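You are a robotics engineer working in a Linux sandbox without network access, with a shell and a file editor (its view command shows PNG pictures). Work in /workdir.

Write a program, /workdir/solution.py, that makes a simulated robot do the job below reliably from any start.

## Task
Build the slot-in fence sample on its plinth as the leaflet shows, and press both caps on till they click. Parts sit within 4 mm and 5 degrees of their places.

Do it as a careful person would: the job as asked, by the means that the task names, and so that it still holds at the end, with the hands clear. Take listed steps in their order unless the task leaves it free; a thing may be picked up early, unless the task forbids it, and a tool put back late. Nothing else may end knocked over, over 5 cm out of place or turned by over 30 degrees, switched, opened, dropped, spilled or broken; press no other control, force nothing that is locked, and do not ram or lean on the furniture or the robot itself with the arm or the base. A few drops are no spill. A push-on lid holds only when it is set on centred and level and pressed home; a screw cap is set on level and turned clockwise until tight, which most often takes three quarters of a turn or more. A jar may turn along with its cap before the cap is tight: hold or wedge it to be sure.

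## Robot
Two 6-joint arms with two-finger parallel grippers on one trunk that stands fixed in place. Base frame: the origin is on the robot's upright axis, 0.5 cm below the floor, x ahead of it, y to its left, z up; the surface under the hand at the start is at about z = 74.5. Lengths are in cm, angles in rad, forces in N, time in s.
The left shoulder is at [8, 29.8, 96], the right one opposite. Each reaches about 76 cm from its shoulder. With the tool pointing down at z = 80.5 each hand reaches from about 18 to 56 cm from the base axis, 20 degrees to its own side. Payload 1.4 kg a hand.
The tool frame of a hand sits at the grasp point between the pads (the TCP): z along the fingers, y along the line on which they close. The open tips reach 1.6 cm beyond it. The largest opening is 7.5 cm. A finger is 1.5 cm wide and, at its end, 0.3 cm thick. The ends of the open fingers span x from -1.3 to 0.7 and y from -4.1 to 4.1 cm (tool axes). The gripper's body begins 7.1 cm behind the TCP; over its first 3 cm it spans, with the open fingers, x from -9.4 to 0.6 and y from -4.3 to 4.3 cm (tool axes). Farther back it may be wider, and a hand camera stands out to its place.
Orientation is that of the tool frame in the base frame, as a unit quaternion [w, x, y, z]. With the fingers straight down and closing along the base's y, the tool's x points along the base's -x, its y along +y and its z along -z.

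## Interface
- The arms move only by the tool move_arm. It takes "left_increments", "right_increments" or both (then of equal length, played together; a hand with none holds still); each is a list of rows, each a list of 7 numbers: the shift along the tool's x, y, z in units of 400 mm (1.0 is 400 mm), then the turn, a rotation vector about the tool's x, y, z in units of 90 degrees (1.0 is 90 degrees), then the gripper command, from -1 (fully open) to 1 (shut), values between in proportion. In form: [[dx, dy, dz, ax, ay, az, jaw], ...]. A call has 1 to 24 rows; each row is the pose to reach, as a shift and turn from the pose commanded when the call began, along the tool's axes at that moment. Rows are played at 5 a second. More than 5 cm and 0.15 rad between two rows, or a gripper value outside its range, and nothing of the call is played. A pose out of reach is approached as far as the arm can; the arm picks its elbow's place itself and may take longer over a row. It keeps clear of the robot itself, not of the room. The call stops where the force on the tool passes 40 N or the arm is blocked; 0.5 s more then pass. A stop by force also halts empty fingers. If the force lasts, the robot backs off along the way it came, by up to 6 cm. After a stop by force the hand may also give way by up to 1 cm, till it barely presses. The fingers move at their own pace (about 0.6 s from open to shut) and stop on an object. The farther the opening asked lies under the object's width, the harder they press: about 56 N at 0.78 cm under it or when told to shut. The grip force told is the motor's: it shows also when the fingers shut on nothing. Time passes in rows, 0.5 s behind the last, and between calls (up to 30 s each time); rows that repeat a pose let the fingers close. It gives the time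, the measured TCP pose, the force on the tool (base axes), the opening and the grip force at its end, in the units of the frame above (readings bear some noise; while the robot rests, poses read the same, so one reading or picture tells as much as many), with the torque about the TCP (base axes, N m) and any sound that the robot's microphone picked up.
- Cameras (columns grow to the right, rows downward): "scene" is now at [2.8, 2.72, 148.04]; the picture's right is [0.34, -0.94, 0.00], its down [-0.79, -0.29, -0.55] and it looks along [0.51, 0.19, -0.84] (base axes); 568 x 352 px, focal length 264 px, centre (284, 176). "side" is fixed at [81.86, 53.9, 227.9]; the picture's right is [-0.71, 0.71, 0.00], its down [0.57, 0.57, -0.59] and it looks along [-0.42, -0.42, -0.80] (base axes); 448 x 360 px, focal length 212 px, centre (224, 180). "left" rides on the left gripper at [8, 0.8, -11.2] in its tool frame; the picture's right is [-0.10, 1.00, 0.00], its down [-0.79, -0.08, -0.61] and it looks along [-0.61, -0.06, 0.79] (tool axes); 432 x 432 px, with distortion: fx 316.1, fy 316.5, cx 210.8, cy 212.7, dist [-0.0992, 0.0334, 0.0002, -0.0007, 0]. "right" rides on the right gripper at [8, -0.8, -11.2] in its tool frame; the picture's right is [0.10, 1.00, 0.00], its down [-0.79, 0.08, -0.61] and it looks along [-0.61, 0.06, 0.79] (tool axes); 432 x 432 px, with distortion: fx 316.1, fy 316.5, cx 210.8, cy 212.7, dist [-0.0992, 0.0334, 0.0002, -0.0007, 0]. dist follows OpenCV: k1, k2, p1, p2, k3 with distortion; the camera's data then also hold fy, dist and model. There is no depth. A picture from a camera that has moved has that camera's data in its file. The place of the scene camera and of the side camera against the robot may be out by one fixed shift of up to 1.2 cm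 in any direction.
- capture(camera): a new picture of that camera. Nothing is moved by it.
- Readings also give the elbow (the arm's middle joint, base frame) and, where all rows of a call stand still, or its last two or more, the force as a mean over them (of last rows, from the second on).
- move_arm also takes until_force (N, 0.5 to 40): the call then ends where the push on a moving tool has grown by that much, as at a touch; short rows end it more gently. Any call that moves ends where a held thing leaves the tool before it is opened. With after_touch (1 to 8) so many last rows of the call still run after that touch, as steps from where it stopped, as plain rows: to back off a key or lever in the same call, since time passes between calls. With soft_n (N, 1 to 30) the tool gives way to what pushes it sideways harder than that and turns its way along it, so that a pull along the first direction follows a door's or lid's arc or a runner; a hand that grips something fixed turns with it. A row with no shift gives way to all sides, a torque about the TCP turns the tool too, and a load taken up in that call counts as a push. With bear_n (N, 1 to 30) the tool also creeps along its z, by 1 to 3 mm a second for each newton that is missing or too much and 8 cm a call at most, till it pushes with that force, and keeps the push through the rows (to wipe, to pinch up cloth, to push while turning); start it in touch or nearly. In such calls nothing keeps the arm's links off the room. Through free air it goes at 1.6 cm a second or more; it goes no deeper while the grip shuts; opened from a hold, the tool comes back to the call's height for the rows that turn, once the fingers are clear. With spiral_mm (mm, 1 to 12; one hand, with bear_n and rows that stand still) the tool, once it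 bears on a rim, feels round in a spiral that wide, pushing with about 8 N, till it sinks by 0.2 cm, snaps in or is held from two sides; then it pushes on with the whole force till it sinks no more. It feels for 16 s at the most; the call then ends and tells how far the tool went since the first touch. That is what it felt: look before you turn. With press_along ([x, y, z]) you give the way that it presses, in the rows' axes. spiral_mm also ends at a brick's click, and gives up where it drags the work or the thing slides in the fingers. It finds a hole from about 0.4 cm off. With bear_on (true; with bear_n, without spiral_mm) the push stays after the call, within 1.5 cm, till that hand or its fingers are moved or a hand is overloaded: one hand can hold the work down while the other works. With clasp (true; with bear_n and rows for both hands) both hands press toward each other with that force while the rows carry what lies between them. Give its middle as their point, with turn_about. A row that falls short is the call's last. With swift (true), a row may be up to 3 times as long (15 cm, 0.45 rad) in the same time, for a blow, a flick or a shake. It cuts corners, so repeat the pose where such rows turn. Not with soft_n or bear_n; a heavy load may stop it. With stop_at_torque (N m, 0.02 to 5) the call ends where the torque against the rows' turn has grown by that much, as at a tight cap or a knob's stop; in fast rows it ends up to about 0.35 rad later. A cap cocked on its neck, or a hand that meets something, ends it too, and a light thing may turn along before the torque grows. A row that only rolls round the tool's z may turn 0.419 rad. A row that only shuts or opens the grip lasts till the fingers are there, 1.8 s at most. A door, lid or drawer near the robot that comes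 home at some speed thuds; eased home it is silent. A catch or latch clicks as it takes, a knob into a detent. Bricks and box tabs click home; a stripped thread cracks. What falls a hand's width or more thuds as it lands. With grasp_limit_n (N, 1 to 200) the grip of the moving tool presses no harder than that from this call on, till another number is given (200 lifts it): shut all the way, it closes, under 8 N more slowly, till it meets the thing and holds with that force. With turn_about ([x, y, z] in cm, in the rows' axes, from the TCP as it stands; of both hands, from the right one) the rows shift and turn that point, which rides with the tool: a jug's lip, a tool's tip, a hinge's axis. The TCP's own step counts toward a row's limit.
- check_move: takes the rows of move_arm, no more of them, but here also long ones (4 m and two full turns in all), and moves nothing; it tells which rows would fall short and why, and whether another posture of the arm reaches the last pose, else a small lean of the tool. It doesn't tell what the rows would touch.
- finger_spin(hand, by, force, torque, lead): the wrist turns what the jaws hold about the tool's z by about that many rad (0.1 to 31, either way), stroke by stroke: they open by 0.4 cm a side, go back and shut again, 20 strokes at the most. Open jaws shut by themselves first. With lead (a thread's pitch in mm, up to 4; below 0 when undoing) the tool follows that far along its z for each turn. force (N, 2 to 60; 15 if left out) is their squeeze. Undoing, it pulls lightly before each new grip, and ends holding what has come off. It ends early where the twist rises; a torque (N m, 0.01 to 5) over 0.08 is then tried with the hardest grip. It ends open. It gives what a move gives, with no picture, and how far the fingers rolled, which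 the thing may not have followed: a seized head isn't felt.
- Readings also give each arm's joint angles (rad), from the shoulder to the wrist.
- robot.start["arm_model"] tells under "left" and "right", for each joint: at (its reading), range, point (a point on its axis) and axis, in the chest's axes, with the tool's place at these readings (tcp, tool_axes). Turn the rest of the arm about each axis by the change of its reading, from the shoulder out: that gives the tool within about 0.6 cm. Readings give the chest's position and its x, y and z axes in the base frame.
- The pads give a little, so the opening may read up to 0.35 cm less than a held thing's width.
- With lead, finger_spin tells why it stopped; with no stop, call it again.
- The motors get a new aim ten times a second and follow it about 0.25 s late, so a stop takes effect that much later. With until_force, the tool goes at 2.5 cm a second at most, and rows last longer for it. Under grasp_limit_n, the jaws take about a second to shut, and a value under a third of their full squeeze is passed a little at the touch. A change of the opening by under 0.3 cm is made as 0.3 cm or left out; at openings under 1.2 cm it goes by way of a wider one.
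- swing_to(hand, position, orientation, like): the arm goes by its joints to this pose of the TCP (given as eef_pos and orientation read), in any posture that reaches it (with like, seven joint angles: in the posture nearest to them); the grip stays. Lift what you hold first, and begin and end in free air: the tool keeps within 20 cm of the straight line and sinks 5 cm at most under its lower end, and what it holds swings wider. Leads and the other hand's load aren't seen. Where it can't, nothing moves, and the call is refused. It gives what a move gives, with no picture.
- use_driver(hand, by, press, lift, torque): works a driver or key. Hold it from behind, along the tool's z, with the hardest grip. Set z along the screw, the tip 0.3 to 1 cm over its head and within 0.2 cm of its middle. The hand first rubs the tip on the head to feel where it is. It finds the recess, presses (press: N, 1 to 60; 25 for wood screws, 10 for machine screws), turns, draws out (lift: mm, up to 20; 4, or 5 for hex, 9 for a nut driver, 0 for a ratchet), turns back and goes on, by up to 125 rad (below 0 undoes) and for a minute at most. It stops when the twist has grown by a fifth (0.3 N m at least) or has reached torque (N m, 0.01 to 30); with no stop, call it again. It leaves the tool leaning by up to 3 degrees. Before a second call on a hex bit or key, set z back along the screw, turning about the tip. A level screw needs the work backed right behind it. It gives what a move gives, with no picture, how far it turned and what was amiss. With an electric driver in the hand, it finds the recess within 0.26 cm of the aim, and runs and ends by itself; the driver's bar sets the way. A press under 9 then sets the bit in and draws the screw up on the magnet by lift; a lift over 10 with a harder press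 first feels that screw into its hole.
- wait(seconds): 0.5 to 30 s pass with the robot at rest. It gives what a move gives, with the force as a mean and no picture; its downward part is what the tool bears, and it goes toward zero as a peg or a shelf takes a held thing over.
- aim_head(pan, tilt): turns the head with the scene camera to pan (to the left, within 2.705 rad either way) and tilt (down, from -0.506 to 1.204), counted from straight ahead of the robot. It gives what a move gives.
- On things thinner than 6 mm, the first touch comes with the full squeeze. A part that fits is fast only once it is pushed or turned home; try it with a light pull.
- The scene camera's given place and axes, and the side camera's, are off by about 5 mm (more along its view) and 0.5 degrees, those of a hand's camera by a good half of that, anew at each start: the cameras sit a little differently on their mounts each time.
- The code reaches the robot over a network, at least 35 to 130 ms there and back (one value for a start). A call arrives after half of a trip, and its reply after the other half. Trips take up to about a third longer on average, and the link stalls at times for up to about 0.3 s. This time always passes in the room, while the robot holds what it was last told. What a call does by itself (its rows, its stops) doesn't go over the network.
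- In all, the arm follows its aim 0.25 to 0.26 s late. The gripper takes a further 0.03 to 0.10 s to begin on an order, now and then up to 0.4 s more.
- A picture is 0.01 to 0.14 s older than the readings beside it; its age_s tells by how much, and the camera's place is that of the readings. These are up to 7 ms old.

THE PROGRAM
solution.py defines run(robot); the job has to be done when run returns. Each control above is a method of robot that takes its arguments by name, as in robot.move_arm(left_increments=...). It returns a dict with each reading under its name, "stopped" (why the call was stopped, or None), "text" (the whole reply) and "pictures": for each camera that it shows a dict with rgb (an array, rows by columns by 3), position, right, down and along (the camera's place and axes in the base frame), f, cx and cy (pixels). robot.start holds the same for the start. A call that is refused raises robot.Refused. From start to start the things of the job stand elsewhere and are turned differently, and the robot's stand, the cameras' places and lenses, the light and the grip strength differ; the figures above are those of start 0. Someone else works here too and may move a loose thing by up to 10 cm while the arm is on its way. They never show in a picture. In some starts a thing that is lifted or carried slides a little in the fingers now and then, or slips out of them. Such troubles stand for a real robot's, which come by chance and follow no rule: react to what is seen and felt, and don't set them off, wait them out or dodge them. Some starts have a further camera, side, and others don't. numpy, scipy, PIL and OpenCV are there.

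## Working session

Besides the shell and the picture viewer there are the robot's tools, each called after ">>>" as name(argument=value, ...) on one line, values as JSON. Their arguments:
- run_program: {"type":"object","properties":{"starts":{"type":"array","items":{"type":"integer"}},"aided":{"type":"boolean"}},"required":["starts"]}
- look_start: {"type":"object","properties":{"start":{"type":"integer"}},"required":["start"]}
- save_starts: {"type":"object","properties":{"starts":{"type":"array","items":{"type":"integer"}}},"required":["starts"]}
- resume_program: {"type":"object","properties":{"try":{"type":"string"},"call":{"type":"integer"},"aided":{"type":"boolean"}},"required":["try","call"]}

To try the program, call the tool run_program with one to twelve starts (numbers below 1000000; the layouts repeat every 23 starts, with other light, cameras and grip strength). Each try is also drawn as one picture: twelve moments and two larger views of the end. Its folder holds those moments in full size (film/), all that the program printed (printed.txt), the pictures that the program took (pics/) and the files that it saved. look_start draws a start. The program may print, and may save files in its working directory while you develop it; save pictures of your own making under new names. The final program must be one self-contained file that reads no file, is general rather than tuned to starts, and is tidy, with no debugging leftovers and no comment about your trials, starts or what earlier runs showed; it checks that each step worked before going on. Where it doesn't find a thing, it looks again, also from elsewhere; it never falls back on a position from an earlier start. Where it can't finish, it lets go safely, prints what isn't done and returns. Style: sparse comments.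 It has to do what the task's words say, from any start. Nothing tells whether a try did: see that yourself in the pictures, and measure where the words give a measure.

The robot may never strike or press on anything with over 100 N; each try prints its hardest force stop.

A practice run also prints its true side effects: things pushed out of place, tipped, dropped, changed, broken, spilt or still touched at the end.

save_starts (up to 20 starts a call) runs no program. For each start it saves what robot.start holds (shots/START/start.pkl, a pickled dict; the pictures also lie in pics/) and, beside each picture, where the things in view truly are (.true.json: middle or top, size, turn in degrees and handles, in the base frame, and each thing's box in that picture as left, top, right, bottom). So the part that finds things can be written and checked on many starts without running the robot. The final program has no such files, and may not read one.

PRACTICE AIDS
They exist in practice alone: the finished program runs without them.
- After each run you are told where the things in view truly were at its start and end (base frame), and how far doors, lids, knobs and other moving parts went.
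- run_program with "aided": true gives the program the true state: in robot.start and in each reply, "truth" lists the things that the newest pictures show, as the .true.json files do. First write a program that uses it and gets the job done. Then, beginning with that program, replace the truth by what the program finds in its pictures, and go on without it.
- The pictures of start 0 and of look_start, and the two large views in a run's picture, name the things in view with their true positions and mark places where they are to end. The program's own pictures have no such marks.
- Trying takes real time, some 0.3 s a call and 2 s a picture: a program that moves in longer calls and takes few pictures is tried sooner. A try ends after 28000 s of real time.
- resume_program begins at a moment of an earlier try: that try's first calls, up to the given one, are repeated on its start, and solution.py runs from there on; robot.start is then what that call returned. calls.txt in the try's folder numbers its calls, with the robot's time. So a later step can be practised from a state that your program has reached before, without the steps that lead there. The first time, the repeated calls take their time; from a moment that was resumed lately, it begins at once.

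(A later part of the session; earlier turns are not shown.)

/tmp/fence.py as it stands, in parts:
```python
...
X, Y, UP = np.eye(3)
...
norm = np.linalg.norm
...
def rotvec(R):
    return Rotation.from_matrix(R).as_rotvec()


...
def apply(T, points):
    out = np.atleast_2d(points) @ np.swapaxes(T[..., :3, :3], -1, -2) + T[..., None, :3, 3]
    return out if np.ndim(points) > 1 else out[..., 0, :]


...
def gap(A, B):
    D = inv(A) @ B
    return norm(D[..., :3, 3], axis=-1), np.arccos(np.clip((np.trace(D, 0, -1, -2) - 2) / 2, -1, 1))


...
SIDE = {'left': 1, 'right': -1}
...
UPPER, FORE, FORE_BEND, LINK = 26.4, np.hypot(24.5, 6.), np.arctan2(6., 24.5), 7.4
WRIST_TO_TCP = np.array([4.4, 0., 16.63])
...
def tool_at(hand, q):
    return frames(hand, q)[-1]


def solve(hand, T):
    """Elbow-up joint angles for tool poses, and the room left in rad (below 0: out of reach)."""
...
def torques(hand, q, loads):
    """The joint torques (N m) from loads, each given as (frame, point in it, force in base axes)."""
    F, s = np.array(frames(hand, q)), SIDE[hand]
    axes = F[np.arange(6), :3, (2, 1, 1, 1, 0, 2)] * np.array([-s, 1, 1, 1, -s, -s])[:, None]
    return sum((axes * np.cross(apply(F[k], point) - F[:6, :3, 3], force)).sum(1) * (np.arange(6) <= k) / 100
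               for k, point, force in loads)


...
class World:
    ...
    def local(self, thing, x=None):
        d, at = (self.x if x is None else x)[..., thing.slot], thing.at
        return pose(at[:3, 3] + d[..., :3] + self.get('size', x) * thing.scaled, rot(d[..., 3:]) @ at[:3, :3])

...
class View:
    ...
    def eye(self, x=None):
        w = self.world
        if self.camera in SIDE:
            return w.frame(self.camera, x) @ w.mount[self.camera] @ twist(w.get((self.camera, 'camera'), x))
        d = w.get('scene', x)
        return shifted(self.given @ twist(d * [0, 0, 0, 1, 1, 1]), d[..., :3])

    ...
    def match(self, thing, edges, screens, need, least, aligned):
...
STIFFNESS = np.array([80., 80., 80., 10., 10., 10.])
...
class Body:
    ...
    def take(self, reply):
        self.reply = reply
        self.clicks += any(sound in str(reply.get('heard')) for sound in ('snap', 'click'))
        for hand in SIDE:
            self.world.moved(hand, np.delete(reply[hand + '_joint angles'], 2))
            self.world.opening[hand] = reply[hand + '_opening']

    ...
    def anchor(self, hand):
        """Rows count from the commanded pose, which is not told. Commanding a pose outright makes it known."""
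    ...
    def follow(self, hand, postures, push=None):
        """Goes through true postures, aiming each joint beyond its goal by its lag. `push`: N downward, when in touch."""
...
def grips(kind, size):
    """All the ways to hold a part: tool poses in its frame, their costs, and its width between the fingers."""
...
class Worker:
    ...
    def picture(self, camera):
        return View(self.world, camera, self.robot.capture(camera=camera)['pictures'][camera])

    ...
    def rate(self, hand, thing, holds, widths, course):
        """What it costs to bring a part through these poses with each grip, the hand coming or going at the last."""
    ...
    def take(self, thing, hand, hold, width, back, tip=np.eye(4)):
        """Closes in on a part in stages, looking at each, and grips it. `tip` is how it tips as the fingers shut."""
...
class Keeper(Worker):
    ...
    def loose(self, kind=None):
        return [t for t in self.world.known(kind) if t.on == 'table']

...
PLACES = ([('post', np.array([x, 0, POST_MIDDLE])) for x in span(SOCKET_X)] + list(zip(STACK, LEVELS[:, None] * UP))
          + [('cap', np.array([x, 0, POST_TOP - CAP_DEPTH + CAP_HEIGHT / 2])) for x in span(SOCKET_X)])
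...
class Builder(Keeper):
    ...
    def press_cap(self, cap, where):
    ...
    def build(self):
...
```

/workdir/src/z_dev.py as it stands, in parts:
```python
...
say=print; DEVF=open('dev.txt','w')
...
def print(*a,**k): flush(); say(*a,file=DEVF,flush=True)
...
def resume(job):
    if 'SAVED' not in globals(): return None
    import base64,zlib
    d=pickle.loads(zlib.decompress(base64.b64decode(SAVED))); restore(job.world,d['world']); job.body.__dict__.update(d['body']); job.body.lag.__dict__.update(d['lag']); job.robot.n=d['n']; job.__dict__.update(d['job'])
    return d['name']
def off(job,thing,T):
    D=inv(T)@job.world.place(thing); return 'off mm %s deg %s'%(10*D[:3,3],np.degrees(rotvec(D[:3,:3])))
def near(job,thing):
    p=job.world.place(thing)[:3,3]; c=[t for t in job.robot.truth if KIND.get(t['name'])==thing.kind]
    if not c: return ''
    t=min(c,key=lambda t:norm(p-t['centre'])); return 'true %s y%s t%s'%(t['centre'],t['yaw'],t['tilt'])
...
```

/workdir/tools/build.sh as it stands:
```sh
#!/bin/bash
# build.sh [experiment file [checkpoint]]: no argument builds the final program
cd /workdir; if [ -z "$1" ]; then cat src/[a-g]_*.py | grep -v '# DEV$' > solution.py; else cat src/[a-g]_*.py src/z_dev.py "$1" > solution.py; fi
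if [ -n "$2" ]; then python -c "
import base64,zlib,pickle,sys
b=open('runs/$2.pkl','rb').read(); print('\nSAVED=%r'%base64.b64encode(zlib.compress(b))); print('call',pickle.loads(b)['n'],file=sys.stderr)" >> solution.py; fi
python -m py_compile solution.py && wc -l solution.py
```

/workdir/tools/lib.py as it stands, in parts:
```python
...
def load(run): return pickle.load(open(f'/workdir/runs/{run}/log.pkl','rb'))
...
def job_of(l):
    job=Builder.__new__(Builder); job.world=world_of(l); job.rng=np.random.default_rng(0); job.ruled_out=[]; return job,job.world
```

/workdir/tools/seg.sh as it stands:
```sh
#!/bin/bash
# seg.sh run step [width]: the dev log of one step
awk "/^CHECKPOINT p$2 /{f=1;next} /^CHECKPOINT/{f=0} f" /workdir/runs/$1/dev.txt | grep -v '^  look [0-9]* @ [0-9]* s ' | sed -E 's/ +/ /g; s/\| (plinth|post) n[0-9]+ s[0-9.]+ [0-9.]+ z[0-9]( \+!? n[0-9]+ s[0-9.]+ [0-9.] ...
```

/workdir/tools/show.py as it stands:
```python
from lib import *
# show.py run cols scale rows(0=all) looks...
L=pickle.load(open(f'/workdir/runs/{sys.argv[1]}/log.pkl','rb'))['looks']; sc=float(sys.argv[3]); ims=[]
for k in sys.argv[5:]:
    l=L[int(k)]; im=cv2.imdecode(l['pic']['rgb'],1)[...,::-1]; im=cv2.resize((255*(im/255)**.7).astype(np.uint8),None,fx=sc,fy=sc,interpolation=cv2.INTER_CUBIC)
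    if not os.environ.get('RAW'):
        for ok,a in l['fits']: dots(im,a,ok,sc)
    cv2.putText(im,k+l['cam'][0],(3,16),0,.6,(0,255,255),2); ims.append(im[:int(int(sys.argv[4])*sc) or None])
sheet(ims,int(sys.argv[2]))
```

View /workdir/v/a.png

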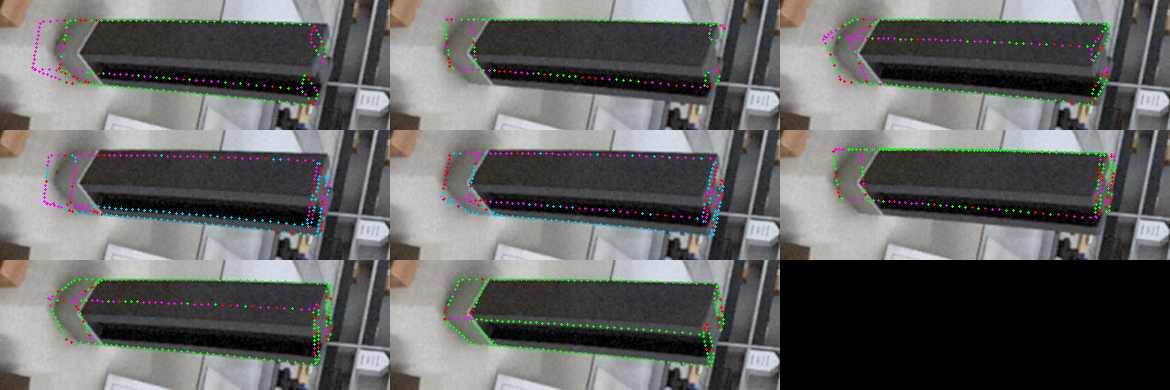

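```bash
cd /workdir/tools && ./seg.sh 027_start16 8 150 | grep -A9 '^low' | head -11; echo ---;  ./seg.sh 027_start17 10 150 | grep -v '  press' | head -32; echo ---; ./seg.sh 027_start10 10 150 | grep -v '  press'| grep -A30 '^low' | head -24
```

```text
low [-1. 1. 0.] grip right [-0. 1. -0. 2.16 -0.59 0. ]
 look 107 @ 381 r P | rail n83 s3.7 0.84 z7
 look 108 @ 384 l P P P | rail! n38 s2.0 0.21 z0 | rail! n42 s12.6 0.56 z2
 obs False 1.10 off mm [-0.21 -2.73 0.12] deg [ 0.09 -0.44 4.27]
 look 109 @ 386 l P P | rail n75 s4.0 0.83 z0 + n34 s12.8 0.62 z5
 obs True 0.25 off mm [22.97 -3.67 0.1 ] deg [ 0.45 -0.06 0.54]
 look 110 @ 389 l P | rail n17 s2.3 0.58 z2 +! n27 s2.4 0.33 z2
 obs True 0.13 off mm [-3.46 -2.36 0. ] deg [ 0.21 -0.01 0.58]
 start off mm [-0.62 -0.58 -0.58] deg [ 0.07 -0.33 0.22]
 entered 0.34 off mm [ 3.99 2.75 -5.8 ] deg [ 1.21 1.24 -0.77]
--
---
 look 124 @ 439 l P | cap n113 s36.6 1.00 z0
inspect cap off mm [ 0.18 -0.12 0.02] deg [ 0. -0. -0.04] 
fetch cap [43.88 18.66 74.99] cost 2.31 right tip -0 None
 look 125 @ 443 r P P | cap n70 s3.7 1.00 z1
 look 126 @ 445 r P | cap n96 s5.6 1.00 z4
 took cap right off [-0.05 0.05 -0.91] opening 4.46 4.595045948051882
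low [ 1. -1. 0.] grip right [-0.77 -0. -0.64 -0.34 0. 1.39]
 look 127 @ 451 r + n140 s5.5 0.91 z4 | cap n120 s7.4 0.83 z2
 look 128 @ 454 l P | post! n85 s1.5 0.36 z2 | cap n60 s1.8 0.96 z1
 obs True 0.08 off mm [ 3.76 -1.84 -0.09] deg [ 0.19 -0.05 1.97]
 start off mm [-5.16 -4.33 9.36] deg [-1.1 0.45 0.35]
TROUBLE a straight move is out of reach
low [-1. -1. 0.] grip right [-0.77 -0.01 -0.64 -0.56 0.02 1.44]
 look 130 @ 462 r + n132 s4.5 0.91 z1 | cap n120 s4.5 0.87 z0
 look 131 @ 465 l P P | cap n50 s1.3 0.90 z1
 obs True 0.06 off mm [ 0.54 -1.24 -0.01] deg [ 0.26 0.05 -0.59]
 start off mm [-3.79 -1.21 11.91] deg [-0.93 0.37 0.09]
 entered 0.14 off mm [-1.39 0.06 -1.78] deg [-0.45 -0.38 0.06]
 look 132 @ 469 l P P | cap n48 s1.9 0.96 z2
DEPTH cap 0.15 off mm [ 0.06 0.05 -1.87] deg [-0.37 -0.65 -0.33] true [60.4, -3.2, 99.9] y-92.0 t1
TROUBLE the cap did not go in
 look 134 @ 479 r | cap n94 s29.6 1.00 z0
inspect cap off mm [ 5.47 -2.61 0.01] deg [ 0. -0. 0.45] 
fetch cap [ 52.05 -23.85 74.98] cost 2.35 right tip -0 [40.92 3.03 84.46]
 look 135 @ 481 r P | cap n82 s3.9 1.00 z1
 look 136 @ 483 r P | cap n115 s5.1 1.00 z1
 took cap right off [-0.03 0.09 -0.57] opening 4.52 4.596074048768688
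 look 137 @ 489 l P P | cap n67 s4.7 0.94 z2
 look 138 @ 491 l P P | cap n68 s3.0 0.98 z0
 took cap left off [-0.12 -0.02 0.42] opening 4.55 4.596074048768688
low [-1. 1. 0.] grip left [-0. 1. -0.01 0. -2.31 -0.64]
 look 139 @ 499 l + n51 s4.5 0.98 z1 | cap n82 s6.4 0.89 z0
---
low [ 1. -1. 0.] grip left [-0. 0.76 -0.65 0. -0.82 0.59]
 look 130 @ 462 l + n147 s4.5 0.89 z1 | cap n121 s7.2 0.93 z2
 look 131 @ 465 r P P | cap n45 s1.3 0.68 z0
 obs True 0.06 off mm [ 0.24 -2.69 -0.11] deg [-0.84 0.55 0.71]
 start off mm [-10.5 6.56 -0.73] deg [ 0.1 -0.35 1.72]
 entered -0.14 off mm [-12.85 9.94 0.46] deg [ 1.01 -1.1 1.71]
 look 132 @ 468 r P P | cap n48 s1.8 0.86 z1
DEPTH cap -0.02 off mm [-12.62 13.02 -0.3 ] deg [ 0.18 -0.96 2.56] true [55.5, 11.2, 101.6] y-78.0 t1
TROUBLE the cap did not go in
low [ 1. -1. 0.] grip left [-0. 0.76 -0.64 -0.04 -0.58 0.62]
 look 134 @ 476 l + n146 s3.8 0.81 z1 | cap n121 s4.7 0.92 z0
 look 135 @ 479 r P P2 +! n24 s0.7 0.38 z1 | cap n41 s1.2 0.85 z1
 obs True 0.07 off mm [ 0.3 -2.77 0.64] deg [ 0.67 -0.26 -0.35]
 start off mm [-9.99 4.22 -2.64] deg [-0.32 -0.3 0.93]
 entered -0.12 off mm [-12.82 11.07 0.06] deg [ 1.22 -1.33 1.95]
 look 136 @ 482 r P P | cap n44 s1.6 0.79 z0
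DEPTH cap -0.10 off mm [-12.41 12.99 0.04] deg [ 0.92 -1.27 1.95] true [55.6, 11.3, 101.6] y-78.0 t1
TROUBLE the cap did not go in
 look 138 @ 494 r P P | cap n90 s25.1 1.00 z0
inspect cap off mm [-7.76 3.35 0.02] deg [-0. -0. 1.92] 
fetch cap [38.04 5.78 73.96] cost 0.92 left tip -0 None
 look 139 @ 496 l P P | cap n92 s5.0 0.98 z2
 look 140 @ 498 l P P P | cap n105 s5.8 0.97 z3
 took cap left off [ 0.42 -0.03 -0.14] opening 4.9 5.037974437134083
```

```bash
cd /workdir/tools && export OMP_NUM_THREADS=1 && cat > mv.py <<'E'
from lib import *
M=load(sys.argv[1])['moves']
for m in M:
    if int(sys.argv[2])<=m['n']<=int(sys.argv[3]):
        h=m['h']; print(m['n'],h[0],len(m['aims']),'aim',m['aims'][-1],'lag',np.round(1000*(m['aims'][-1]-m['q'])),'exp',np.round(1000*m['expect']),'way',m['way'].astype(int),'F',m['F'])
E
python mv.py 027_start17 449 468; python mv.py 027_start10 460 468
```

```text
449 r 18 aim [0.536 0.521 1.169 0.351 1.99  0.424] lag [  5. -15.  19. -31.  25. -11.] exp [ -4. -23. -14.   1.  11.  -7.] way [-1 -1 -1  1  1 -1] F [-2.2, -0.7, -2.2]
450 r 3 aim [0.549 0.558 1.243 0.276 1.991 0.422] lag [ 11.   8.  49. -43.  22. -11.] exp [  4.  12.   9. -26.  12.  -8.] way [ 1  1  1 -1  1 -1] F [-3.8, -3.0, -1.1]
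453 l 26 aim [ 0.248  0.408  1.567  0.416  0.773 -1.878] lag [  7.  15. -21.  -5.  -7.  -5.] exp [  4.  13. -11.  -8. -10.  -7.] way [ 1  1 -1 -1 -1 -1] F [-2.0, 1.0, -0.2]
455 r 4 aim [0.546 0.574 1.232 0.278 2.011 0.467] lag [  8.   7.  50. -48.  27.   6.] exp [  4.  12.   9. -30.  12.   8.] way [ 1  1  1 -1  1  1] F [-0.4, -1.2, 0.1]
458 l 30 aim [-1.443 -0.205  1.706  1.264  1.578 -0.011] lag [ -8. -11.   8.   4.   5.  -1.] exp [ -4. -10.   6.  11.  10.   6.] way [-1 -1  1  1  1  1] F [1.0, 1.8, 0.3]
460 r 6 aim [0.647 0.835 0.674 0.694 2.256 0.253] lag [ 10. -11.  63. -43.  22. -12.] exp [  3.  12. -13.   3.  13.  -8.] way [ 1  1 -1  1  1 -1] F [-4.0, -3.9, -3.0]
461 r 3 aim [0.648 0.771 0.787 0.599 2.258 0.252] lag [  9. -39.  61. -62.  22. -12.] exp [  4. -25.   8. -24.  15.  -9.] way [ 1 -1  1 -1  1 -1] F [7.2, 5.9, 2.2]
464 l 31 aim [ 0.177  0.22   1.761  0.324  0.728 -1.999] lag [ -3.  21. -12.   5. -12. -11.] exp [  5.  12.   6.  -8. -10.  -7.] way [ 1  1  1 -1 -1 -1] F [1.0, 0.3, 0.6]
466 r 3 aim [0.643 0.753 0.833 0.56  2.221 0.244] lag [  4. -48.  89. -75.   6. -13.] exp [  4. -27.   8. -27.  -4.  -9.] way [ 1 -1  1 -1 -1 -1] F [1.0, 0.4, 0.3]
468 r 25 aim [0.556 0.874 0.605 0.805 2.023 0.419] lag [  8. -63. 113. -80.  23.   4.] exp [  4. -29.   8. -28.  14.   7.] way [ 1 -1  1 -1  1  1] F [4.1, 2.1, 0.3]
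460 l 22 aim [0.601 0.412 1.265 0.594 2.287 0.378] lag [ 23. -10. -16.  -1.  30. -16.] exp [ -4. -23. -13.   0.  14.  -6.] way [-1 -1 -1  1  1 -1] F [-0.4, -0.5, -0.8]
461 l 3 aim [0.616 0.455 1.312 0.547 2.3   0.387] lag [ 31.  13.   8. -20.  28.  -9.] exp [  4.  10.   3. -19.  16.  -8.] way [ 1  1  1 -1  1 -1] F [0.3, 0.4, 0.6]
464 r 27 aim [ 0.31   0.534  1.283  0.572  0.594 -1.493] lag [  5.  12. -10. -20. -10.   3.] exp [  4.  16. -15. -10. -10.  -8.] way [ 1  1 -1 -1 -1 -1] F [-2.4, -1.2, -1.7]
466 l 4 aim [0.611 0.406 1.364 0.48  2.288 0.362] lag [ 28. -15.  -1. -14.  16. -15.] exp [  4. -21.   4. -20.  18.  -8.] way [ 1 -1  1 -1  1 -1] F [0.0, 0.4, -0.6]
467 l 24 aim [0.513 0.443 1.285 0.637 2.05  0.516] lag [ 37.  -4. -14.  26.  15.   3.] exp [  5. -21. -14.  -0.  15.   3.] way [ 1 -1 -1  1  1  1] F [1.7, 1.0, -0.3]
```

```bash
cd /workdir/tools && export OMP_NUM_THREADS=1 && cat > mv2.py <<'E'
from lib import *
def miss(m):
    h=m['h']; A=tool_at(h,m['aims'][-1]-m['expect']); B=tool_at(h,m['q']); return 10*(B[:3,3]-A[:3,3]),np.degrees(rotvec(B[:3,:3]@A[:3,:3].T))
if __name__=='__main__':
  M=load(sys.argv[1])['moves']; np.set_printoptions(precision=2)
  for m in M:
    if int(sys.argv[3])<=m['n']<=int(sys.argv[4]) and m['h'][0]==sys.argv[2]:
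        d,r=miss(m); print(m['n'],len(m['aims']),m['aims'][-1],d.round(),r.round(1),'minroom %.2f'%solve(m['h'],tool_at(m['h'],m['aims']))[1].min())
E
python mv2.py 027_start17 r 400 450; python mv2.py 027_start10 l 415 461
```

```text
400 30 [1.11 0.73 1.57 0.23 2.28 0.8 ] [0. 2. 3.] [ 0.3 -0.2 -0.2] minroom 0.41
402 5 [0.97 0.97 1.38 0.08 2.19 0.65] [ 1. -0.  1.] [0.2 0.  0.1] minroom 0.55
404 5 [0.93 1.09 1.26 0.05 2.16 0.6 ] [-0. -2. -1.] [-0.2  0.3 -0.2] minroom 0.44
405 2 [0.93 1.09 1.26 0.05 2.16 0.6 ] [1. 1. 1.] [ 0.2 -0.   0.2] minroom 0.44
406 4 [0.93 0.96 1.25 0.16 2.15 0.6 ] [1. 1. 4.] [-0.1 -0.1  0.2] minroom 0.43
407 21 [ 0.85  0.72  1.63 -0.33  0.79 -0.48] [3. 1. 2.] [ 0.4 -0.3 -0.1] minroom 0.46
414 2 [ 0.85  0.72  1.63 -0.33  0.79 -0.48] [ 2. -1. -3.] [-0.2  0.  -0.3] minroom 0.54
415 6 [ 0.73  0.54  1.82 -0.25  0.69 -0.57] [ 1.  0. -2.] [ 0.1  0.2 -0. ] minroom 0.44
419 16 [ 0.58  0.55  1.85 -0.66  1.02 -1.77] [-0. -2. -0.] [-0.2  0.3 -0.2] minroom 0.29
431 35 [-1.07 -0.2   1.68  1.18  1.58  0.  ] [ 3. -2.  7.] [ 0.1 -0.1  0.3] minroom 0.32
442 31 [ 1.14  0.68  1.71 -0.06  2.03  0.43] [-5. -1.  7.] [0.4 0.4 0.3] minroom 0.40
444 5 [ 1.04  1.    1.36 -0.06  1.96  0.35] [-2. -1. 11.] [ 0.4  0.1 -0.1] minroom 0.53
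446 6 [ 1.02  1.15  1.16 -0.02  1.93  0.33] [-1. -0.  9.] [ 0.5 -0.   0.2] minroom 0.35
447 2 [ 1.02  1.15  1.16 -0.02  1.93  0.33] [-1.  0.  9.] [0.4 0.1 0.5] minroom 0.35
448 4 [1.01 1.   1.16 0.07 1.92 0.32] [ 1.  1. 14.] [ 0.8 -0.3  0.2] minroom 0.35
449 18 [0.54 0.52 1.17 0.35 1.99 0.42] [ 0. -3. 13.] [ 0.8 -0.2  0.2] minroom 0.36
450 3 [0.55 0.56 1.24 0.28 1.99 0.42] [ 4. -0. 11.] [ 0.9 -0.7  0.1] minroom 0.39
415 22 [0.27 0.13 1.23 1.18 1.64 0.49] [ 0.  1. -1.] [ 0.   0.2 -0.2] minroom 0.18
417 18 [-1.4  -0.22  1.71  1.17  1.52  0.  ] [-1.  1.  0.] [ 0.3 -0.  -0.3] minroom 0.35
419 14 [-0.26  0.32  2.17  0.67  1.19  0.56] [-1.  1. -1.] [ 0.1  0.1 -0. ] minroom 0.42
421 13 [0.53 0.28 2.01 0.96 2.04 1.84] [-2.  0.  1.] [ 0.2  0.1 -0.1] minroom 0.18
423 5 [0.37 0.42 2.21 0.56 2.06 1.67] [-1.  1. -0.] [-0.1  0.   0.1] minroom 0.26
425 5 [0.3  0.52 2.24 0.39 2.06 1.6 ] [-0. -1.  1.] [-0.1  0.1 -0.1] minroom 0.41
426 2 [0.3  0.52 2.24 0.39 2.06 1.6 ] [-0. -1.  1.] [ 0.1  0.1 -0.4] minroom 0.46
427 4 [0.3  0.36 2.19 0.56 2.06 1.59] [ 1. -0. -1.] [-0.1 -0.2 -0.2] minroom 0.47
429 27 [-0.16  0.14  1.5   0.77  1.42  0.15] [ 1. -0. -1.] [0.  0.1 0. ] minroom 0.54
430 2 [-0.16  0.11  1.57  0.7   1.42  0.15] [ 0. -0.  1.] [-0.  -0.2 -0.1] minroom 0.73
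435 2 [-0.16  0.14  1.59  0.68  1.42  0.15] [ 1. -0.  4.] [ 0.1 -0.5 -0.3] minroom 0.74
436 23 [-0.07  0.32  1.35  0.93  1.59  0.12] [1. 1. 2.] [ 0.2 -0.6  0. ] minroom 0.44
438 4 [-0.07  0.34  1.37  0.97  1.59  0.13] [15.  2. 25.] [ 0.4 -6.3  0.1] minroom 0.52
439 4 [-0.06  0.4   1.38  1.04  1.6   0.13] [32.  4. 45.] [  1.1 -11.8   0.3] minroom 0.50
440 4 [-0.06  0.4   1.41  1.07  1.6   0.13] [49.  5. 63.] [  1.7 -17.6   0.3] minroom 0.46
441 7 [-0.06  0.31  1.33  0.92  1.61  0.13] [ 0.  1. -0.] [ 0.  -0.1  0.2] minroom 0.49
442 2 [-0.06  0.31  1.33  0.92  1.61  0.13] [1. 0. 4.] [ 0.1 -0.8  0.1] minroom 0.50
443 5 [-0.05  0.23  1.2   1.16  1.62  0.14] [-1.  0. -1.] [-0.  -0.1  0. ] minroom 0.38
446 19 [ 0.43 -0.02  2.13  0.2   2.4  -1.32] [-0.  1.  1.] [-0.  -0.1  0. ] minroom 0.46
449 25 [-1.4  -0.22  1.7   1.19  1.52  0.01] [-0.  1.  0.] [-0.  -0.1 -0.1] minroom 0.35
451 17 [-0.03  0.27  2.38  0.29  1.02  1.04] [-2.  0. -1.] [ 0.  -0.1  0.1] minroom 0.43
453 22 [ 0.82  0.29  2.65 -0.38  2.24  0.79] [ 1.  3. -2.] [-0.9  0.7  1. ] minroom 0.31
455 2 [ 0.75  0.38  2.62 -0.5   2.18  0.73] [ 3.  2. -0.] [-0.9  0.3  0.9] minroom 0.44
457 5 [ 0.66  0.54  2.55 -0.65  2.13  0.64] [-1.  2.  2.] [-0.5  0.4  0.7] minroom 0.45
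458 2 [ 0.66  0.54  2.55 -0.65  2.13  0.64] [2. 2. 2.] [-0.5 -0.1  0.9] minroom 0.50
459 4 [ 0.65  0.32  2.55 -0.43  2.13  0.65] [2. 4. 0.] [-0.6  0.6  0.6] minroom 0.49
460 22 [0.6  0.41 1.26 0.59 2.29 0.38] [ 4. 11.  4.] [-1.2 -0.2  1.2] minroom 0.44
461 3 [0.62 0.45 1.31 0.55 2.3  0.39] [ 6. 11.  2.] [-0.7 -0.1  1.1] minroom 0.47
```

```bash
cd /workdir/tools && export OMP_NUM_THREADS=1 && cat > mv3.py <<'E'
from mv2 import *
np.set_printoptions(precision=2); A=[]
for run in sorted(os.listdir('../runs')):
    if run[:3] not in sys.argv[1:]: continue
    M=load(run)['moves']
    for h in SIDE:
        ms=[m for m in M if m['h']==h]; D=np.array([np.r_[miss(m)] for m in ms]); big=(norm(D[:,:3],axis=1)>5)|(norm(D[:,3:],axis=1)>1); A+=list(D)
        for k in range(1,len(ms)-3):
            if big[k:k+4].all() and not big[k-1] and len(ms[k]['aims'])>8 and abs(ms[k]['aims'][-1]-ms[k]['a0']).max()>.6:
                m=ms[k]; n=np.argmin(np.r_[big[k:],0]); print(run,h[0],m['n'],len(m['aims']),'lasts',n,m['a0'],m['aims'][-1],D[k].round(1))
print(np.percentile(norm(np.array(A)[:,:3],axis=1),[50,75,90,95]),np.percentile(norm(np.array(A)[:,3:],axis=1),[50,75,90,95]))
E
python mv3.py 026 027; grep -E '^(42[0-9]|43[01]) ' ../runs/027_start17/calls.txt | tr '\n' ';'; grep '   ! ' ../runs/027_start{17,21}/dev.txt | cut -c1-220
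```

```text
027_start17 r 431 35 lasts 30 [ 0.58  0.55  1.85 -0.66  1.02 -1.77] [-1.07 -0.2   1.68  1.18  1.58  0.  ] [ 3.5 -1.5  6.9  0.1 -0.1  0.3]
[1.95 3.09 5.27 8.63] [0.33 0.51 0.86 1.36]
420 940.4 s capture;421 941.7 s move_arm;422 946.9 s move_arm;423 947.2 s capture;424 948.8 s move_arm;425 950.2 s move_arm;426 951.5 s move_arm;427 953.4 s move_arm;428 954.6 s move_arm;429 956.2 s move_arm;430 961.7 s move_arm;431 964.7 s move_arm;../runs/027_start17/dev.txt:   ! 427 stopped in row 4 (left hand): the arm was blocked; the commanded pose is now the measured one {'heard': 'snap', 'stopped in row 4 (left hand)': 'the arm was blocked; the commanded pos
../runs/027_start17/dev.txt:   ! 507 None {'heard': 'snap'}
../runs/027_start21/dev.txt:   ! 435 None {'heard': 'snap'}
../runs/027_start21/dev.txt:   ! 437 None {'left hand out of reach, approached as far as the arm can': "row 1 (row 1: the arm can't take that pose from this posture; short by 0.0 cm and 0.052 rad)"}
../runs/027_start21/dev.txt:   ! 471 None {'heard': 'snap'}
```

```bash
cd /workdir/tools && export OMP_NUM_THREADS=1 && cat > pr.py <<'E'
from mv2 import *
import re
np.set_printoptions(precision=1); out=[]
for run in sorted(os.listdir('../runs')):
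    if run[:3] not in sys.argv[1:]: continue
    M={m['n']:m for m in load(run)['moves']}
    for line in open(f'../runs/{run}/dev.txt'):
        if 'snap' in line:
            m=M[int(line.split()[1])]; h=m['h']; d,r=gap(tool_at(h,m['aims'][-1]),tool_at(h,m['q'])); lag=m['aims'][-1]-m['q']-m['expect']
            J=np.array([torques(h,m['q'],[(6,UP,f)]) for f in np.eye(3)]).T; F=np.linalg.lstsq(J,lag*STIFFNESS,rcond=None)[0]
            out.append((d,'%s %s z%.1f %.0fcm %.2frad Fz %.0f read %.0f %s'%(run[2:],h[0],tool_at(h,m['q'])[2,2],d,r,F[2],m['F'][2],'BLOCK' if 'blocked' in line else '')))
out=[o[1] for o in sorted(out)]; print(len(out)); print('\n'.join(out[:-12:3]+out[-12:]))
E
python pr.py 025 026 027
```

```text
47
5_start0 l z-0.9 4cm 0.17rad Fz -17 read 12 
5_start2 l z-0.9 7cm 0.27rad Fz -18 read 14 
5_start0 l z-0.8 8cm 0.30rad Fz -17 read 13 
6_start7 l z-0.8 9cm 0.32rad Fz -17 read 15 
7_start20 l z-0.7 10cm 0.35rad Fz -16 read 14 
7_start20 l z-0.6 10cm 0.35rad Fz -16 read 12 
7_start11 l z-0.6 12cm 0.40rad Fz -16 read 16 
5_start4 l z-0.7 12cm 0.42rad Fz -21 read 16 
6_start5 l z-0.7 12cm 0.41rad Fz -17 read 15 
7_start16 l z-0.6 12cm 0.42rad Fz -17 read 16 
7_start14 l z-0.8 13cm 0.46rad Fz -22 read 18 
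6_start13 l z-0.7 14cm 0.44rad Fz -17 read 18 
6_start3 r z0.1 14cm 0.41rad Fz -11 read 13 
7_start18 l z-0.7 14cm 0.50rad Fz -23 read 18 
6_start8 r z0.1 16cm 0.50rad Fz -18 read 14 
6_start12 l z-0.7 16cm 0.55rad Fz -22 read 18 
7_start14 r z0.1 17cm 0.56rad Fz -17 read 14 
7_start17 l z-0.1 17cm 0.56rad Fz -18 read 16 
7_start22 r z0.1 18cm 0.58rad Fz -17 read 15 
6_start6 l z0.1 19cm 0.57rad Fz -17 read 18 
5_start1 r z-0.0 20cm 0.59rad Fz -17 read 14 
6_start15 r z0.1 20cm 0.60rad Fz -17 read 15 
6_start7 r z-0.0 20cm 0.62rad Fz -17 read 18 
7_start17 l z-0.6 21cm 0.75rad Fz -25 read 2 BLOCK
```

```bash
cd /workdir/tools && ./seg.sh 027_start17 9 150 | grep -A14 '^low' | cut -c1-140; ./seg.sh 027_start21 9 150 | grep -A9 '^DEPTH' | cut -c1-140; python mv.py 027_start17 422 429 | cut -c1-120;  python mv.py 027_start21 435 438 | cut -c1-120; grep -h '  press' ../runs/02[67]*/dev.txt | awk '{gsub(/\]/,"",$5); if($6==0) print $2, $5}' | sort -k2 -n | tail -8 | tr '\n' ';'
```

```text
low [-1. 1. 0.] grip left [ 0. -0.87 -0.5 -0. 2.07 0.27]
 look 119 @ 418 l P | cap n94 s6.4 0.99 z0
 look 120 @ 420 r P P | cap n52 s1.8 0.87 z2
 obs True 0.06 off mm [-0.08 -0.43 0.84] deg [-0.88 0.19 0.41]
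 start off mm [-1.85 -0.36 1.74] deg [-0.42 0.12 -0.23]
 entered 0.70 off mm [-0.33 -0.63 -7.14] deg [-0.2 -0.08 0.27]
 look 121 @ 423 r P P | cap n48 s2.4 0.94 z0
DEPTH cap 0.65 off mm [-0.34 0.33 -6.72] deg [-0.33 -0.24 1.69] true [61.1, 18.4, 99.4] y88.0 t1
 press 6 [-5.0, 0.6, 6.8] 0 off mm [ 0.51 0.63 -0.91] deg [ 0.49 -0.1 0.29]
 press 12 [-0.6, -1.3, 11.6] 0 off mm [ 0.58 2.92 -3.69] deg [ 1.04 -0.14 0.2 ]
 press 18 [0.8, -0.7, 14.2] 0 off mm [ 0.87 4.47 -6.52] deg [ 1.49 -0.23 0.2 ]
 ! 427 stopped in row 4 (left hand): the arm was blocked; the commanded pose is now the measured one {'heard': 'snap', 'stopped in row 4 (le
 look 122 @ 434 l P P | cap n112 s4.1 0.89 z2
SEATED cap 0.6 off mm [0.58 0.07 0.67] deg [-0.02 0.09 -1.69] TRUE [-0. 0.1 0.5] y-2 t0 
DEPTH cap 0.59 off mm [-1.05 0.13 -6.38] deg [1.29 0.02 0.43] true [54.8, 19.9, 97.3] y0.0 t1
 press 6 [-2.5, 0.9, 6.2] 0 off mm [-0.87 -2.13 -1.44] deg [-0.5 0.3 0.24]
 press 12 [-1.4, 1.0, 13.0] 0 off mm [-0.54 -0.54 -1.35] deg [-0.66 0.35 0.25]
 ! 435 None {'heard': 'snap'}
 press 18 [0.7, 1.0, 17.5] 1 off mm [-0.66 -5.13 -6. ] deg [-1.35 0.52 0.14]
 ! 437 None {'left hand out of reach, approached as far as the arm can': "row 1 (row 1: the arm can't take that pose from this posture; shor
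TROUBLE the left arm fell short
 look 128 @ 447 l P P | cap n112 s3.8 0.93 z1
SEATED cap 0.6 off mm [ 0.54 -0.15 -0.15] deg [-0.35 0.14 -1.12] TRUE [ 0.5 0.8 -0.9] y-1 t0 
422 l 23 aim [0.25  0.433 1.571 0.195 1.752 0.088] lag [ -7.  14. -10.  24. -16.  -8.] exp [ -4.  11. -14.   3.  -8.  -6
424 l 4 aim [0.241 0.472 1.6   0.297 1.714 0.073] lag [ -5.  50.  27. 110. -21.  -9.] exp [ -4.  11. -14.   3.  -8.  -6.
425 l 4 aim [0.241 0.484 1.651 0.398 1.706 0.073] lag [ -5.  65.  71. 206. -27.  -9.] exp [ -4. -18.   3. -17.  -8.  -6.
426 l 4 aim [0.241 0.526 1.685 0.519 1.698 0.073] lag [ -5. 107. 100. 324. -35.  -9.] exp [ -4. -18.   3. -17.  -8.  -6.
427 l 4 aim [0.241 0.568 1.701 0.641 1.689 0.073] lag [ -5. 149. 114. 480. -44. -11.] exp [ -4. -18. -14. -17.  -8.  -6.
428 l 2 aim [0.246 0.419 1.587 0.161 1.733 0.084] lag [  2.   0.   0. -29.   2.   2.] exp [ -4. -14. -11.  -7.  -9.  -6.
429 l 5 aim [0.286 0.162 1.769 0.244 1.771 0.108] lag [  2. -35.  46. -72.  12.   3.] exp [  5. -13.   6.  12.  12.   7.
435 l 4 aim [0.241 0.457 1.702 0.627 1.682 0.154] lag [  2.  89.  89. 234. -42.   6.] exp [  6. -20.   9. -16.  -9.   7.
436 l 7 aim [0.225 0.347 1.591 0.361 1.708 0.154] lag [ -2. -18. -16. -16.  -9.  -0.] exp [ -5. -20. -13. -16.  -9.   7.
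437 l 2 aim [0.225 0.347 1.591 0.361 1.708 0.154] lag [ -4. -18. -18. -18. -11.   2.] exp [ -5. -18. -12. -11.  -9.   7.
18 12.6;12 13.0;18 13.0;18 13.4;18 13.9;18 14.2;18 14.6;18 16.4;
```

```bash
cd /workdir && cat > src/x10.py <<'E'
def press(self, hand, T):
    body, q, force, w = self.body, solve(hand, T)[0], 0, self.world
    def tell(tag):
        d,r=gap(tool_at(hand,body.aim[hand]),tool_at(hand,w.q[hand]))
        say(tag,body.reply[hand+'_wrist_force'],body.clicks,'%.1f %.2f'%(d,r),off(self,self.part,T@w.local(self.part)))
    say(hand,T[:3,2])
    try:
        while force < 40:
            body.follow(hand, [q] * 3, push=force + np.array([1, 2, 3])); force += 3
            if force>11: tell(force)
    except Trouble as t: say(t)
    body.anchor(hand); body.follow(hand,[q]*3,push=1.)
    for k in range(3):
        R=tool_at(hand,body.aim[hand])[:3,:3]
        r=self.robot.move_arm(**{hand+'_increments':[[0]*6+[1]]*24},bear_n=25,press_along=(-R[2]).tolist(),**({'bear_on':True} if k else {})); body.take(r); tell('bear'); say(r['stopped'],[l for l in r['text'].split('\n') if 'press' in l or 'bear' in l or 'push' in l])
    self.picture('scene'); say(near(self,self.part))
    raise KeyError
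Builder.press=press
def experiment(job):
    resume(job); job.build()
E
tools/build.sh src/x10.py 027_start22/p10
```

```text
1830 solution.pycall 426
```

>>> resume_program(try="027_start22", call=426, aided=true)

```text
start 22: the program ran to its end; ended at 1033 s after 45 calls; force stops 0; side effects: slot cap1 is still touched; picture: runs/028_start22/film.png
truly, at the start (base frame, cm): fence plinth middle [57.2, 12.8, 77.3], turned -83.0 degrees; grooved post middle [72.0, 40.4, 86.2], turned -64.0 degrees; grooved post middle [64.2, -20.1, 86.2], turned -59.0 degrees; fence rail middle [54.2, 43.6, 75.4], turned -81.0 degrees; larch slat middle [44.8, -25.2, 76.0], turned -97.0 degrees; larch slat middle [33.3, 39.2, 76.0], turned -79.0 degrees; larch slat middle [54.0, -21.9, 76.0], turned -105.0 degrees; teal slat middle [64.3, 44.1, 76.0], turned -86.0 degrees; larch slat middle [59.7, 42.8, 76.0], turned -90.0 degrees; fence rail middle [38.3, -15.5, 75.4], turned -94.0 degrees; pyramid cap middle [43.1, 15.9, 75.6], turned -89.0 degrees; pyramid cap middle [41.1, 7.7, 75.6], turned -54.0 degrees
truly, at the end (base frame, cm): fence plinth middle [57.2, 12.8, 77.4], turned -83.0 degrees; grooved post middle [56.0, 24.1, 89.1], turned -83.0 degrees; grooved post middle [59.5, 1.7, 89.2], turned -83.0 degrees; fence rail middle [58.2, 13.0, 98.8], turned 100.0 degrees; larch slat middle [57.6, 12.8, 87.0], turned 99.0 degrees; larch slat middle [57.5, 12.8, 83.9], turned -82.0 degrees; larch slat middle [57.8, 12.9, 90.1], turned -81.0 degrees; teal slat middle [57.9, 12.9, 93.2], turned -80.0 degrees; larch slat middle [58.1, 13.0, 96.3], turned -80.0 degrees; fence rail middle [57.4, 12.7, 81.5], turned -82.0 degrees; pyramid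 cap middle [56.3, 24.2, 101.2], turned 7.0 degrees; pyramid cap middle [60.3, 1.9, 101.2], turned -83.0 degrees; fence sample leaflet middle [80.4, 13.2, 87.4], turned -94.0 degrees
right [0.97 0.15 0.17]
12 [0.1, -0.1, 9.1] 0 11.2 0.36 off mm [ 0.22 -0.22 -3.96] deg [-0.73 -0.63 -0.02]
15 [1.1, -0.2, 12.1] 0 14.5 0.45 off mm [ 0.34  0.07 -4.8 ] deg [-1.   -0.61 -0.13]
18 [1.6, 0.0, 13.8] 1 17.3 0.55 off mm [ 0.65 -0.46 -9.94] deg [-1.75 -1.09 -0.12]
21 [-1.1, -1.9, 17.5] 1 20.5 0.65 off mm [  0.47  -0.04 -10.96] deg [-2.01 -1.12 -0.16]
stopped in row 4 (right hand): the arm was blocked; the commanded pose is now the measured one
bear [-3.2, -3.0, 9.8] 1 0.9 0.23 off mm [ 0.59  1.89 -3.63] deg [10.59  1.82 -0.95]
None []
bear [-7.7, -6.6, 24.0] 1 1.8 0.29 off mm [-5.91 13.57 -7.54] deg [14.22  1.81 -0.67]
None ['right_still pressing with: 25']
bear [-6.5, -7.6, 24.2] 1 2.1 0.29 off mm [ -5.86  17.18 -10.75] deg [14.37  1.72 -0.7 ]
None ['right_still pressing with: 25']
true [60.3, 1.9, 101.2] y-83.0 t4
EXC KeyError()
```

```bash
cd /workdir/tools && export OMP_NUM_THREADS=1 && cat > cp1.py <<'E'
from lib import *
np.set_printoptions(precision=1)
class Stop(Exception): pass
def fetch(s,thing,courses):
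    holds,costs,widths=grips('cap',s.world.size); lever=norm(apply(holds,-WRIST_TO_TCP-LINK*UP)[:,:2],axis=1)
    for h in SIDE:
        f=costs+np.min([s.rate(h,thing,holds,widths,c) for c in courses],0)
        print(h[0],np.array([f[(lever>a)&(lever<=b)].min() for a,b in ((0,12),(12,16),(16,19),(19,21),(21,23),(23,30))]),end=' ')
    raise Stop
Builder.fetch=fetch
for run in '026_start3 026_start8 027_start14 027_start22 026_start15 026_start7 027_start17 026_start6 025_start1'.split():
  for p in (9,10):
    d=pickle.load(open(f'../runs/{run}/p{p}.pkl','rb')); job,w=job_of(dict(world=zlib.compress(pickle.dumps(d['world'])))); print('\n',run[9:],p,end=' ')
    try: job.press_cap(job.loose('cap')[0],PLACES[p][1])
    except Stop: pass
E
python cp1.py
```

```text
 3 9 l [0.9 0.8 0.9 0.9 0.9 0.9] r [inf inf inf inf inf inf] 
 3 10 l [inf inf 0.9 0.9 0.9 0.9] r [inf inf 1.5 0.9 0.9 0.9] 
 8 9 l [inf 1.  0.9 0.9 0.9 1.2] r [inf inf inf inf inf 1.7] 
 8 10 l [inf inf inf 0.9 0.9 1.2] r [inf 1.1 0.9 0.9 0.9 1.2] 
 14 9 l [1.  0.9 0.9 0.9 0.9 0.9] r [inf inf inf inf inf inf] 
 14 10 l [inf inf 1.1 0.9 0.9 0.9] r [inf inf 1.1 0.9 0.9 0.9] 
 22 9 l [1.  0.8 0.9 0.9 0.9 0.9] r [inf inf inf inf inf inf] 
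 22 10 l [inf inf 1.  0.9 0.9 0.9] r [inf inf 1.2 0.9 0.9 0.9] 
 15 9 l [1.  1.  0.9 0.9 0.9 1.2] r [inf inf inf inf inf inf] 
 15 10 l [inf inf 1.2 0.9 0.9 1.2] r [inf inf inf inf 1.  1.2] 
 7 9 l [1.  1.  0.9 0.9 0.9 1.2] r [inf inf inf inf inf 1.4] 
 7 10 l [inf inf 0.9 0.9 0.9 1.2] r [inf inf 0.9 0.9 0.9 1.2] 
 17 9 l [inf 1.  0.9 0.9 0.9 1.2] r [inf inf inf inf inf inf] 
 17 10 l [inf inf 2.7 0.9 0.9 1.2] r [inf 2.  0.9 0.9 0.9 1.2] 
 6 9 l [inf 1.  0.8 0.9 0.9 0.9] r [inf inf inf inf inf inf] 
 6 10 l [inf inf inf 1.1 0.9 0.9] r [inf 1.2 0.8 0.9 0.9 0.9] 
 1 9 l [1.  1.  0.9 0.9 0.9 1.2] r [inf inf inf inf inf 1.5] 
 1 10 l [inf 2.8 0.9 0.9 0.9 1.2] r [inf inf 1.5 0.9 0.9 1.2] 
```

```bash
cd /workdir/tools && export OMP_NUM_THREADS=1 && python show.py 027_start16 2 1.4 250 107 108 109 110
```

```text
(no output)
```

View /workdir/v/a.png

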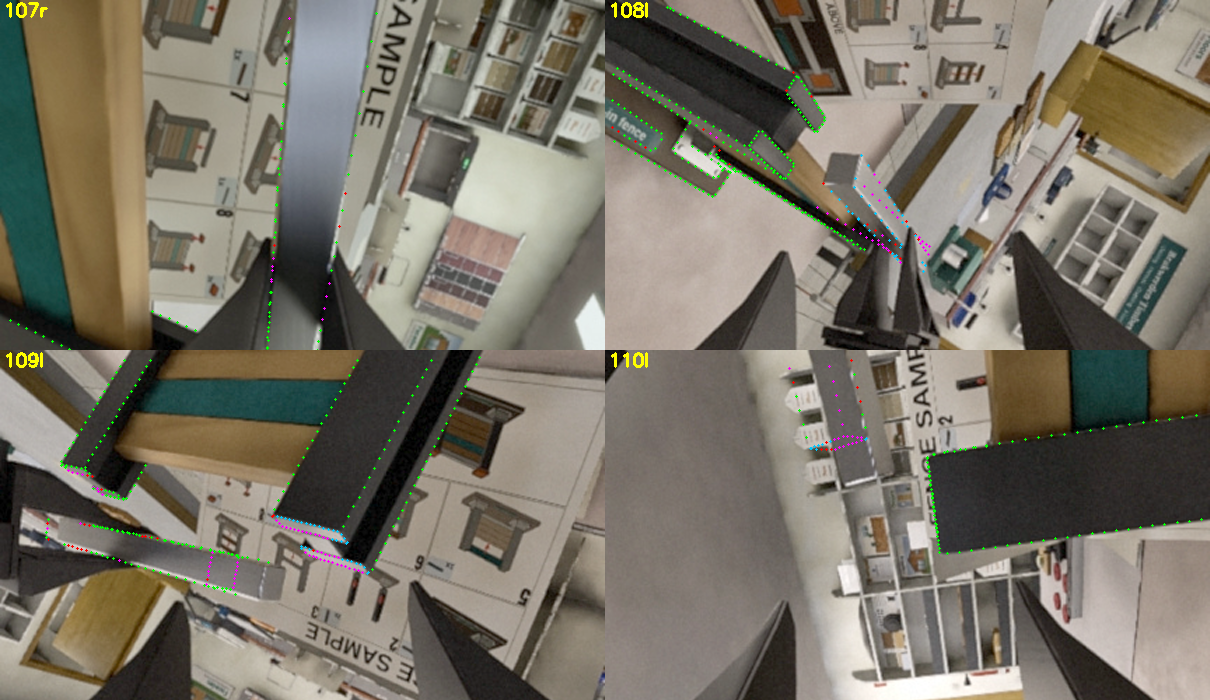

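```bash
cd /workdir/tools && export OMP_NUM_THREADS=1 && cat > e1.py <<'E'
import re,glob,numpy as np,sys
np.set_printoptions(precision=2)
T=''.join(l for f in glob.glob('/workdir/runs/%s*/dev.txt'%sys.argv[1]) for l in open(f) if re.match(r'  look \d+ @ \d+ [lr]',l))
for kind in ('rail','larch','teal','post'):
    A=np.array([[float(x) for x in m] for m in re.findall(r'\| %s n\d+ s\S+ (\S+) z\d+ \+!? n(\d+) s(\S+) (\S+) z(\d+)'%kind,T)])
    for lo,hi in ((0,2),(2,4),(4,8),(8,99)):
        a=A[(A[:,2]>=lo)&(A[:,2]<hi)]
        if len(a): print(kind,lo,len(a),'long',np.percentile(a[:,0],[2,10,50]),'ends hist',np.histogram(a[:,3],[0,.4,.5,.6,.7,.8,.9,1.1])[0])
E
python e1.py 02[67]
```

```text
rail 0 113 long [0.62 0.7  0.86] ends hist [ 5  0  3  6 14 20 65]
rail 2 52 long [0.58 0.62 0.86] ends hist [ 9  1  1  1 10  7 23]
rail 4 110 long [0.61 0.76 0.93] ends hist [ 0  2  8  6 10 20 64]
rail 8 28 long [0.61 0.67 0.94] ends hist [ 0  0  3  4  1  8 12]
larch 0 281 long [0.5  0.56 0.93] ends hist [ 29  13  10   8  20  39 162]
larch 2 110 long [0.63 0.82 0.95] ends hist [ 2  1  0  2  9 12 84]
larch 4 165 long [0.8  0.87 0.95] ends hist [  0   0   4   5  16  16 124]
larch 8 66 long [0.59 0.83 0.96] ends hist [ 0  0  0  3  2 14 47]
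teal 0 78 long [0.5  0.6  0.93] ends hist [ 4  8  2  7  4  7 46]
teal 2 30 long [0.65 0.77 0.93] ends hist [ 0  1  0  0  2  2 25]
teal 4 43 long [0.69 0.86 0.93] ends hist [ 0  0  1  0  3  4 35]
teal 8 13 long [0.79 0.88 0.97] ends hist [ 0  0  0  0  0  1 12]
post 0 1268 long [0.71 0.85 0.96] ends hist [178  44  76  89 108 181 592]
post 2 256 long [0.67 0.85 0.97] ends hist [ 57  17   9  13  17  33 110]
post 4 63 long [0.81 0.88 0.98] ends hist [ 1  1  0  0  2  4 55]
post 8 9 long [0.75 0.85 0.94] ends hist [0 1 1 1 0 2 4]
```

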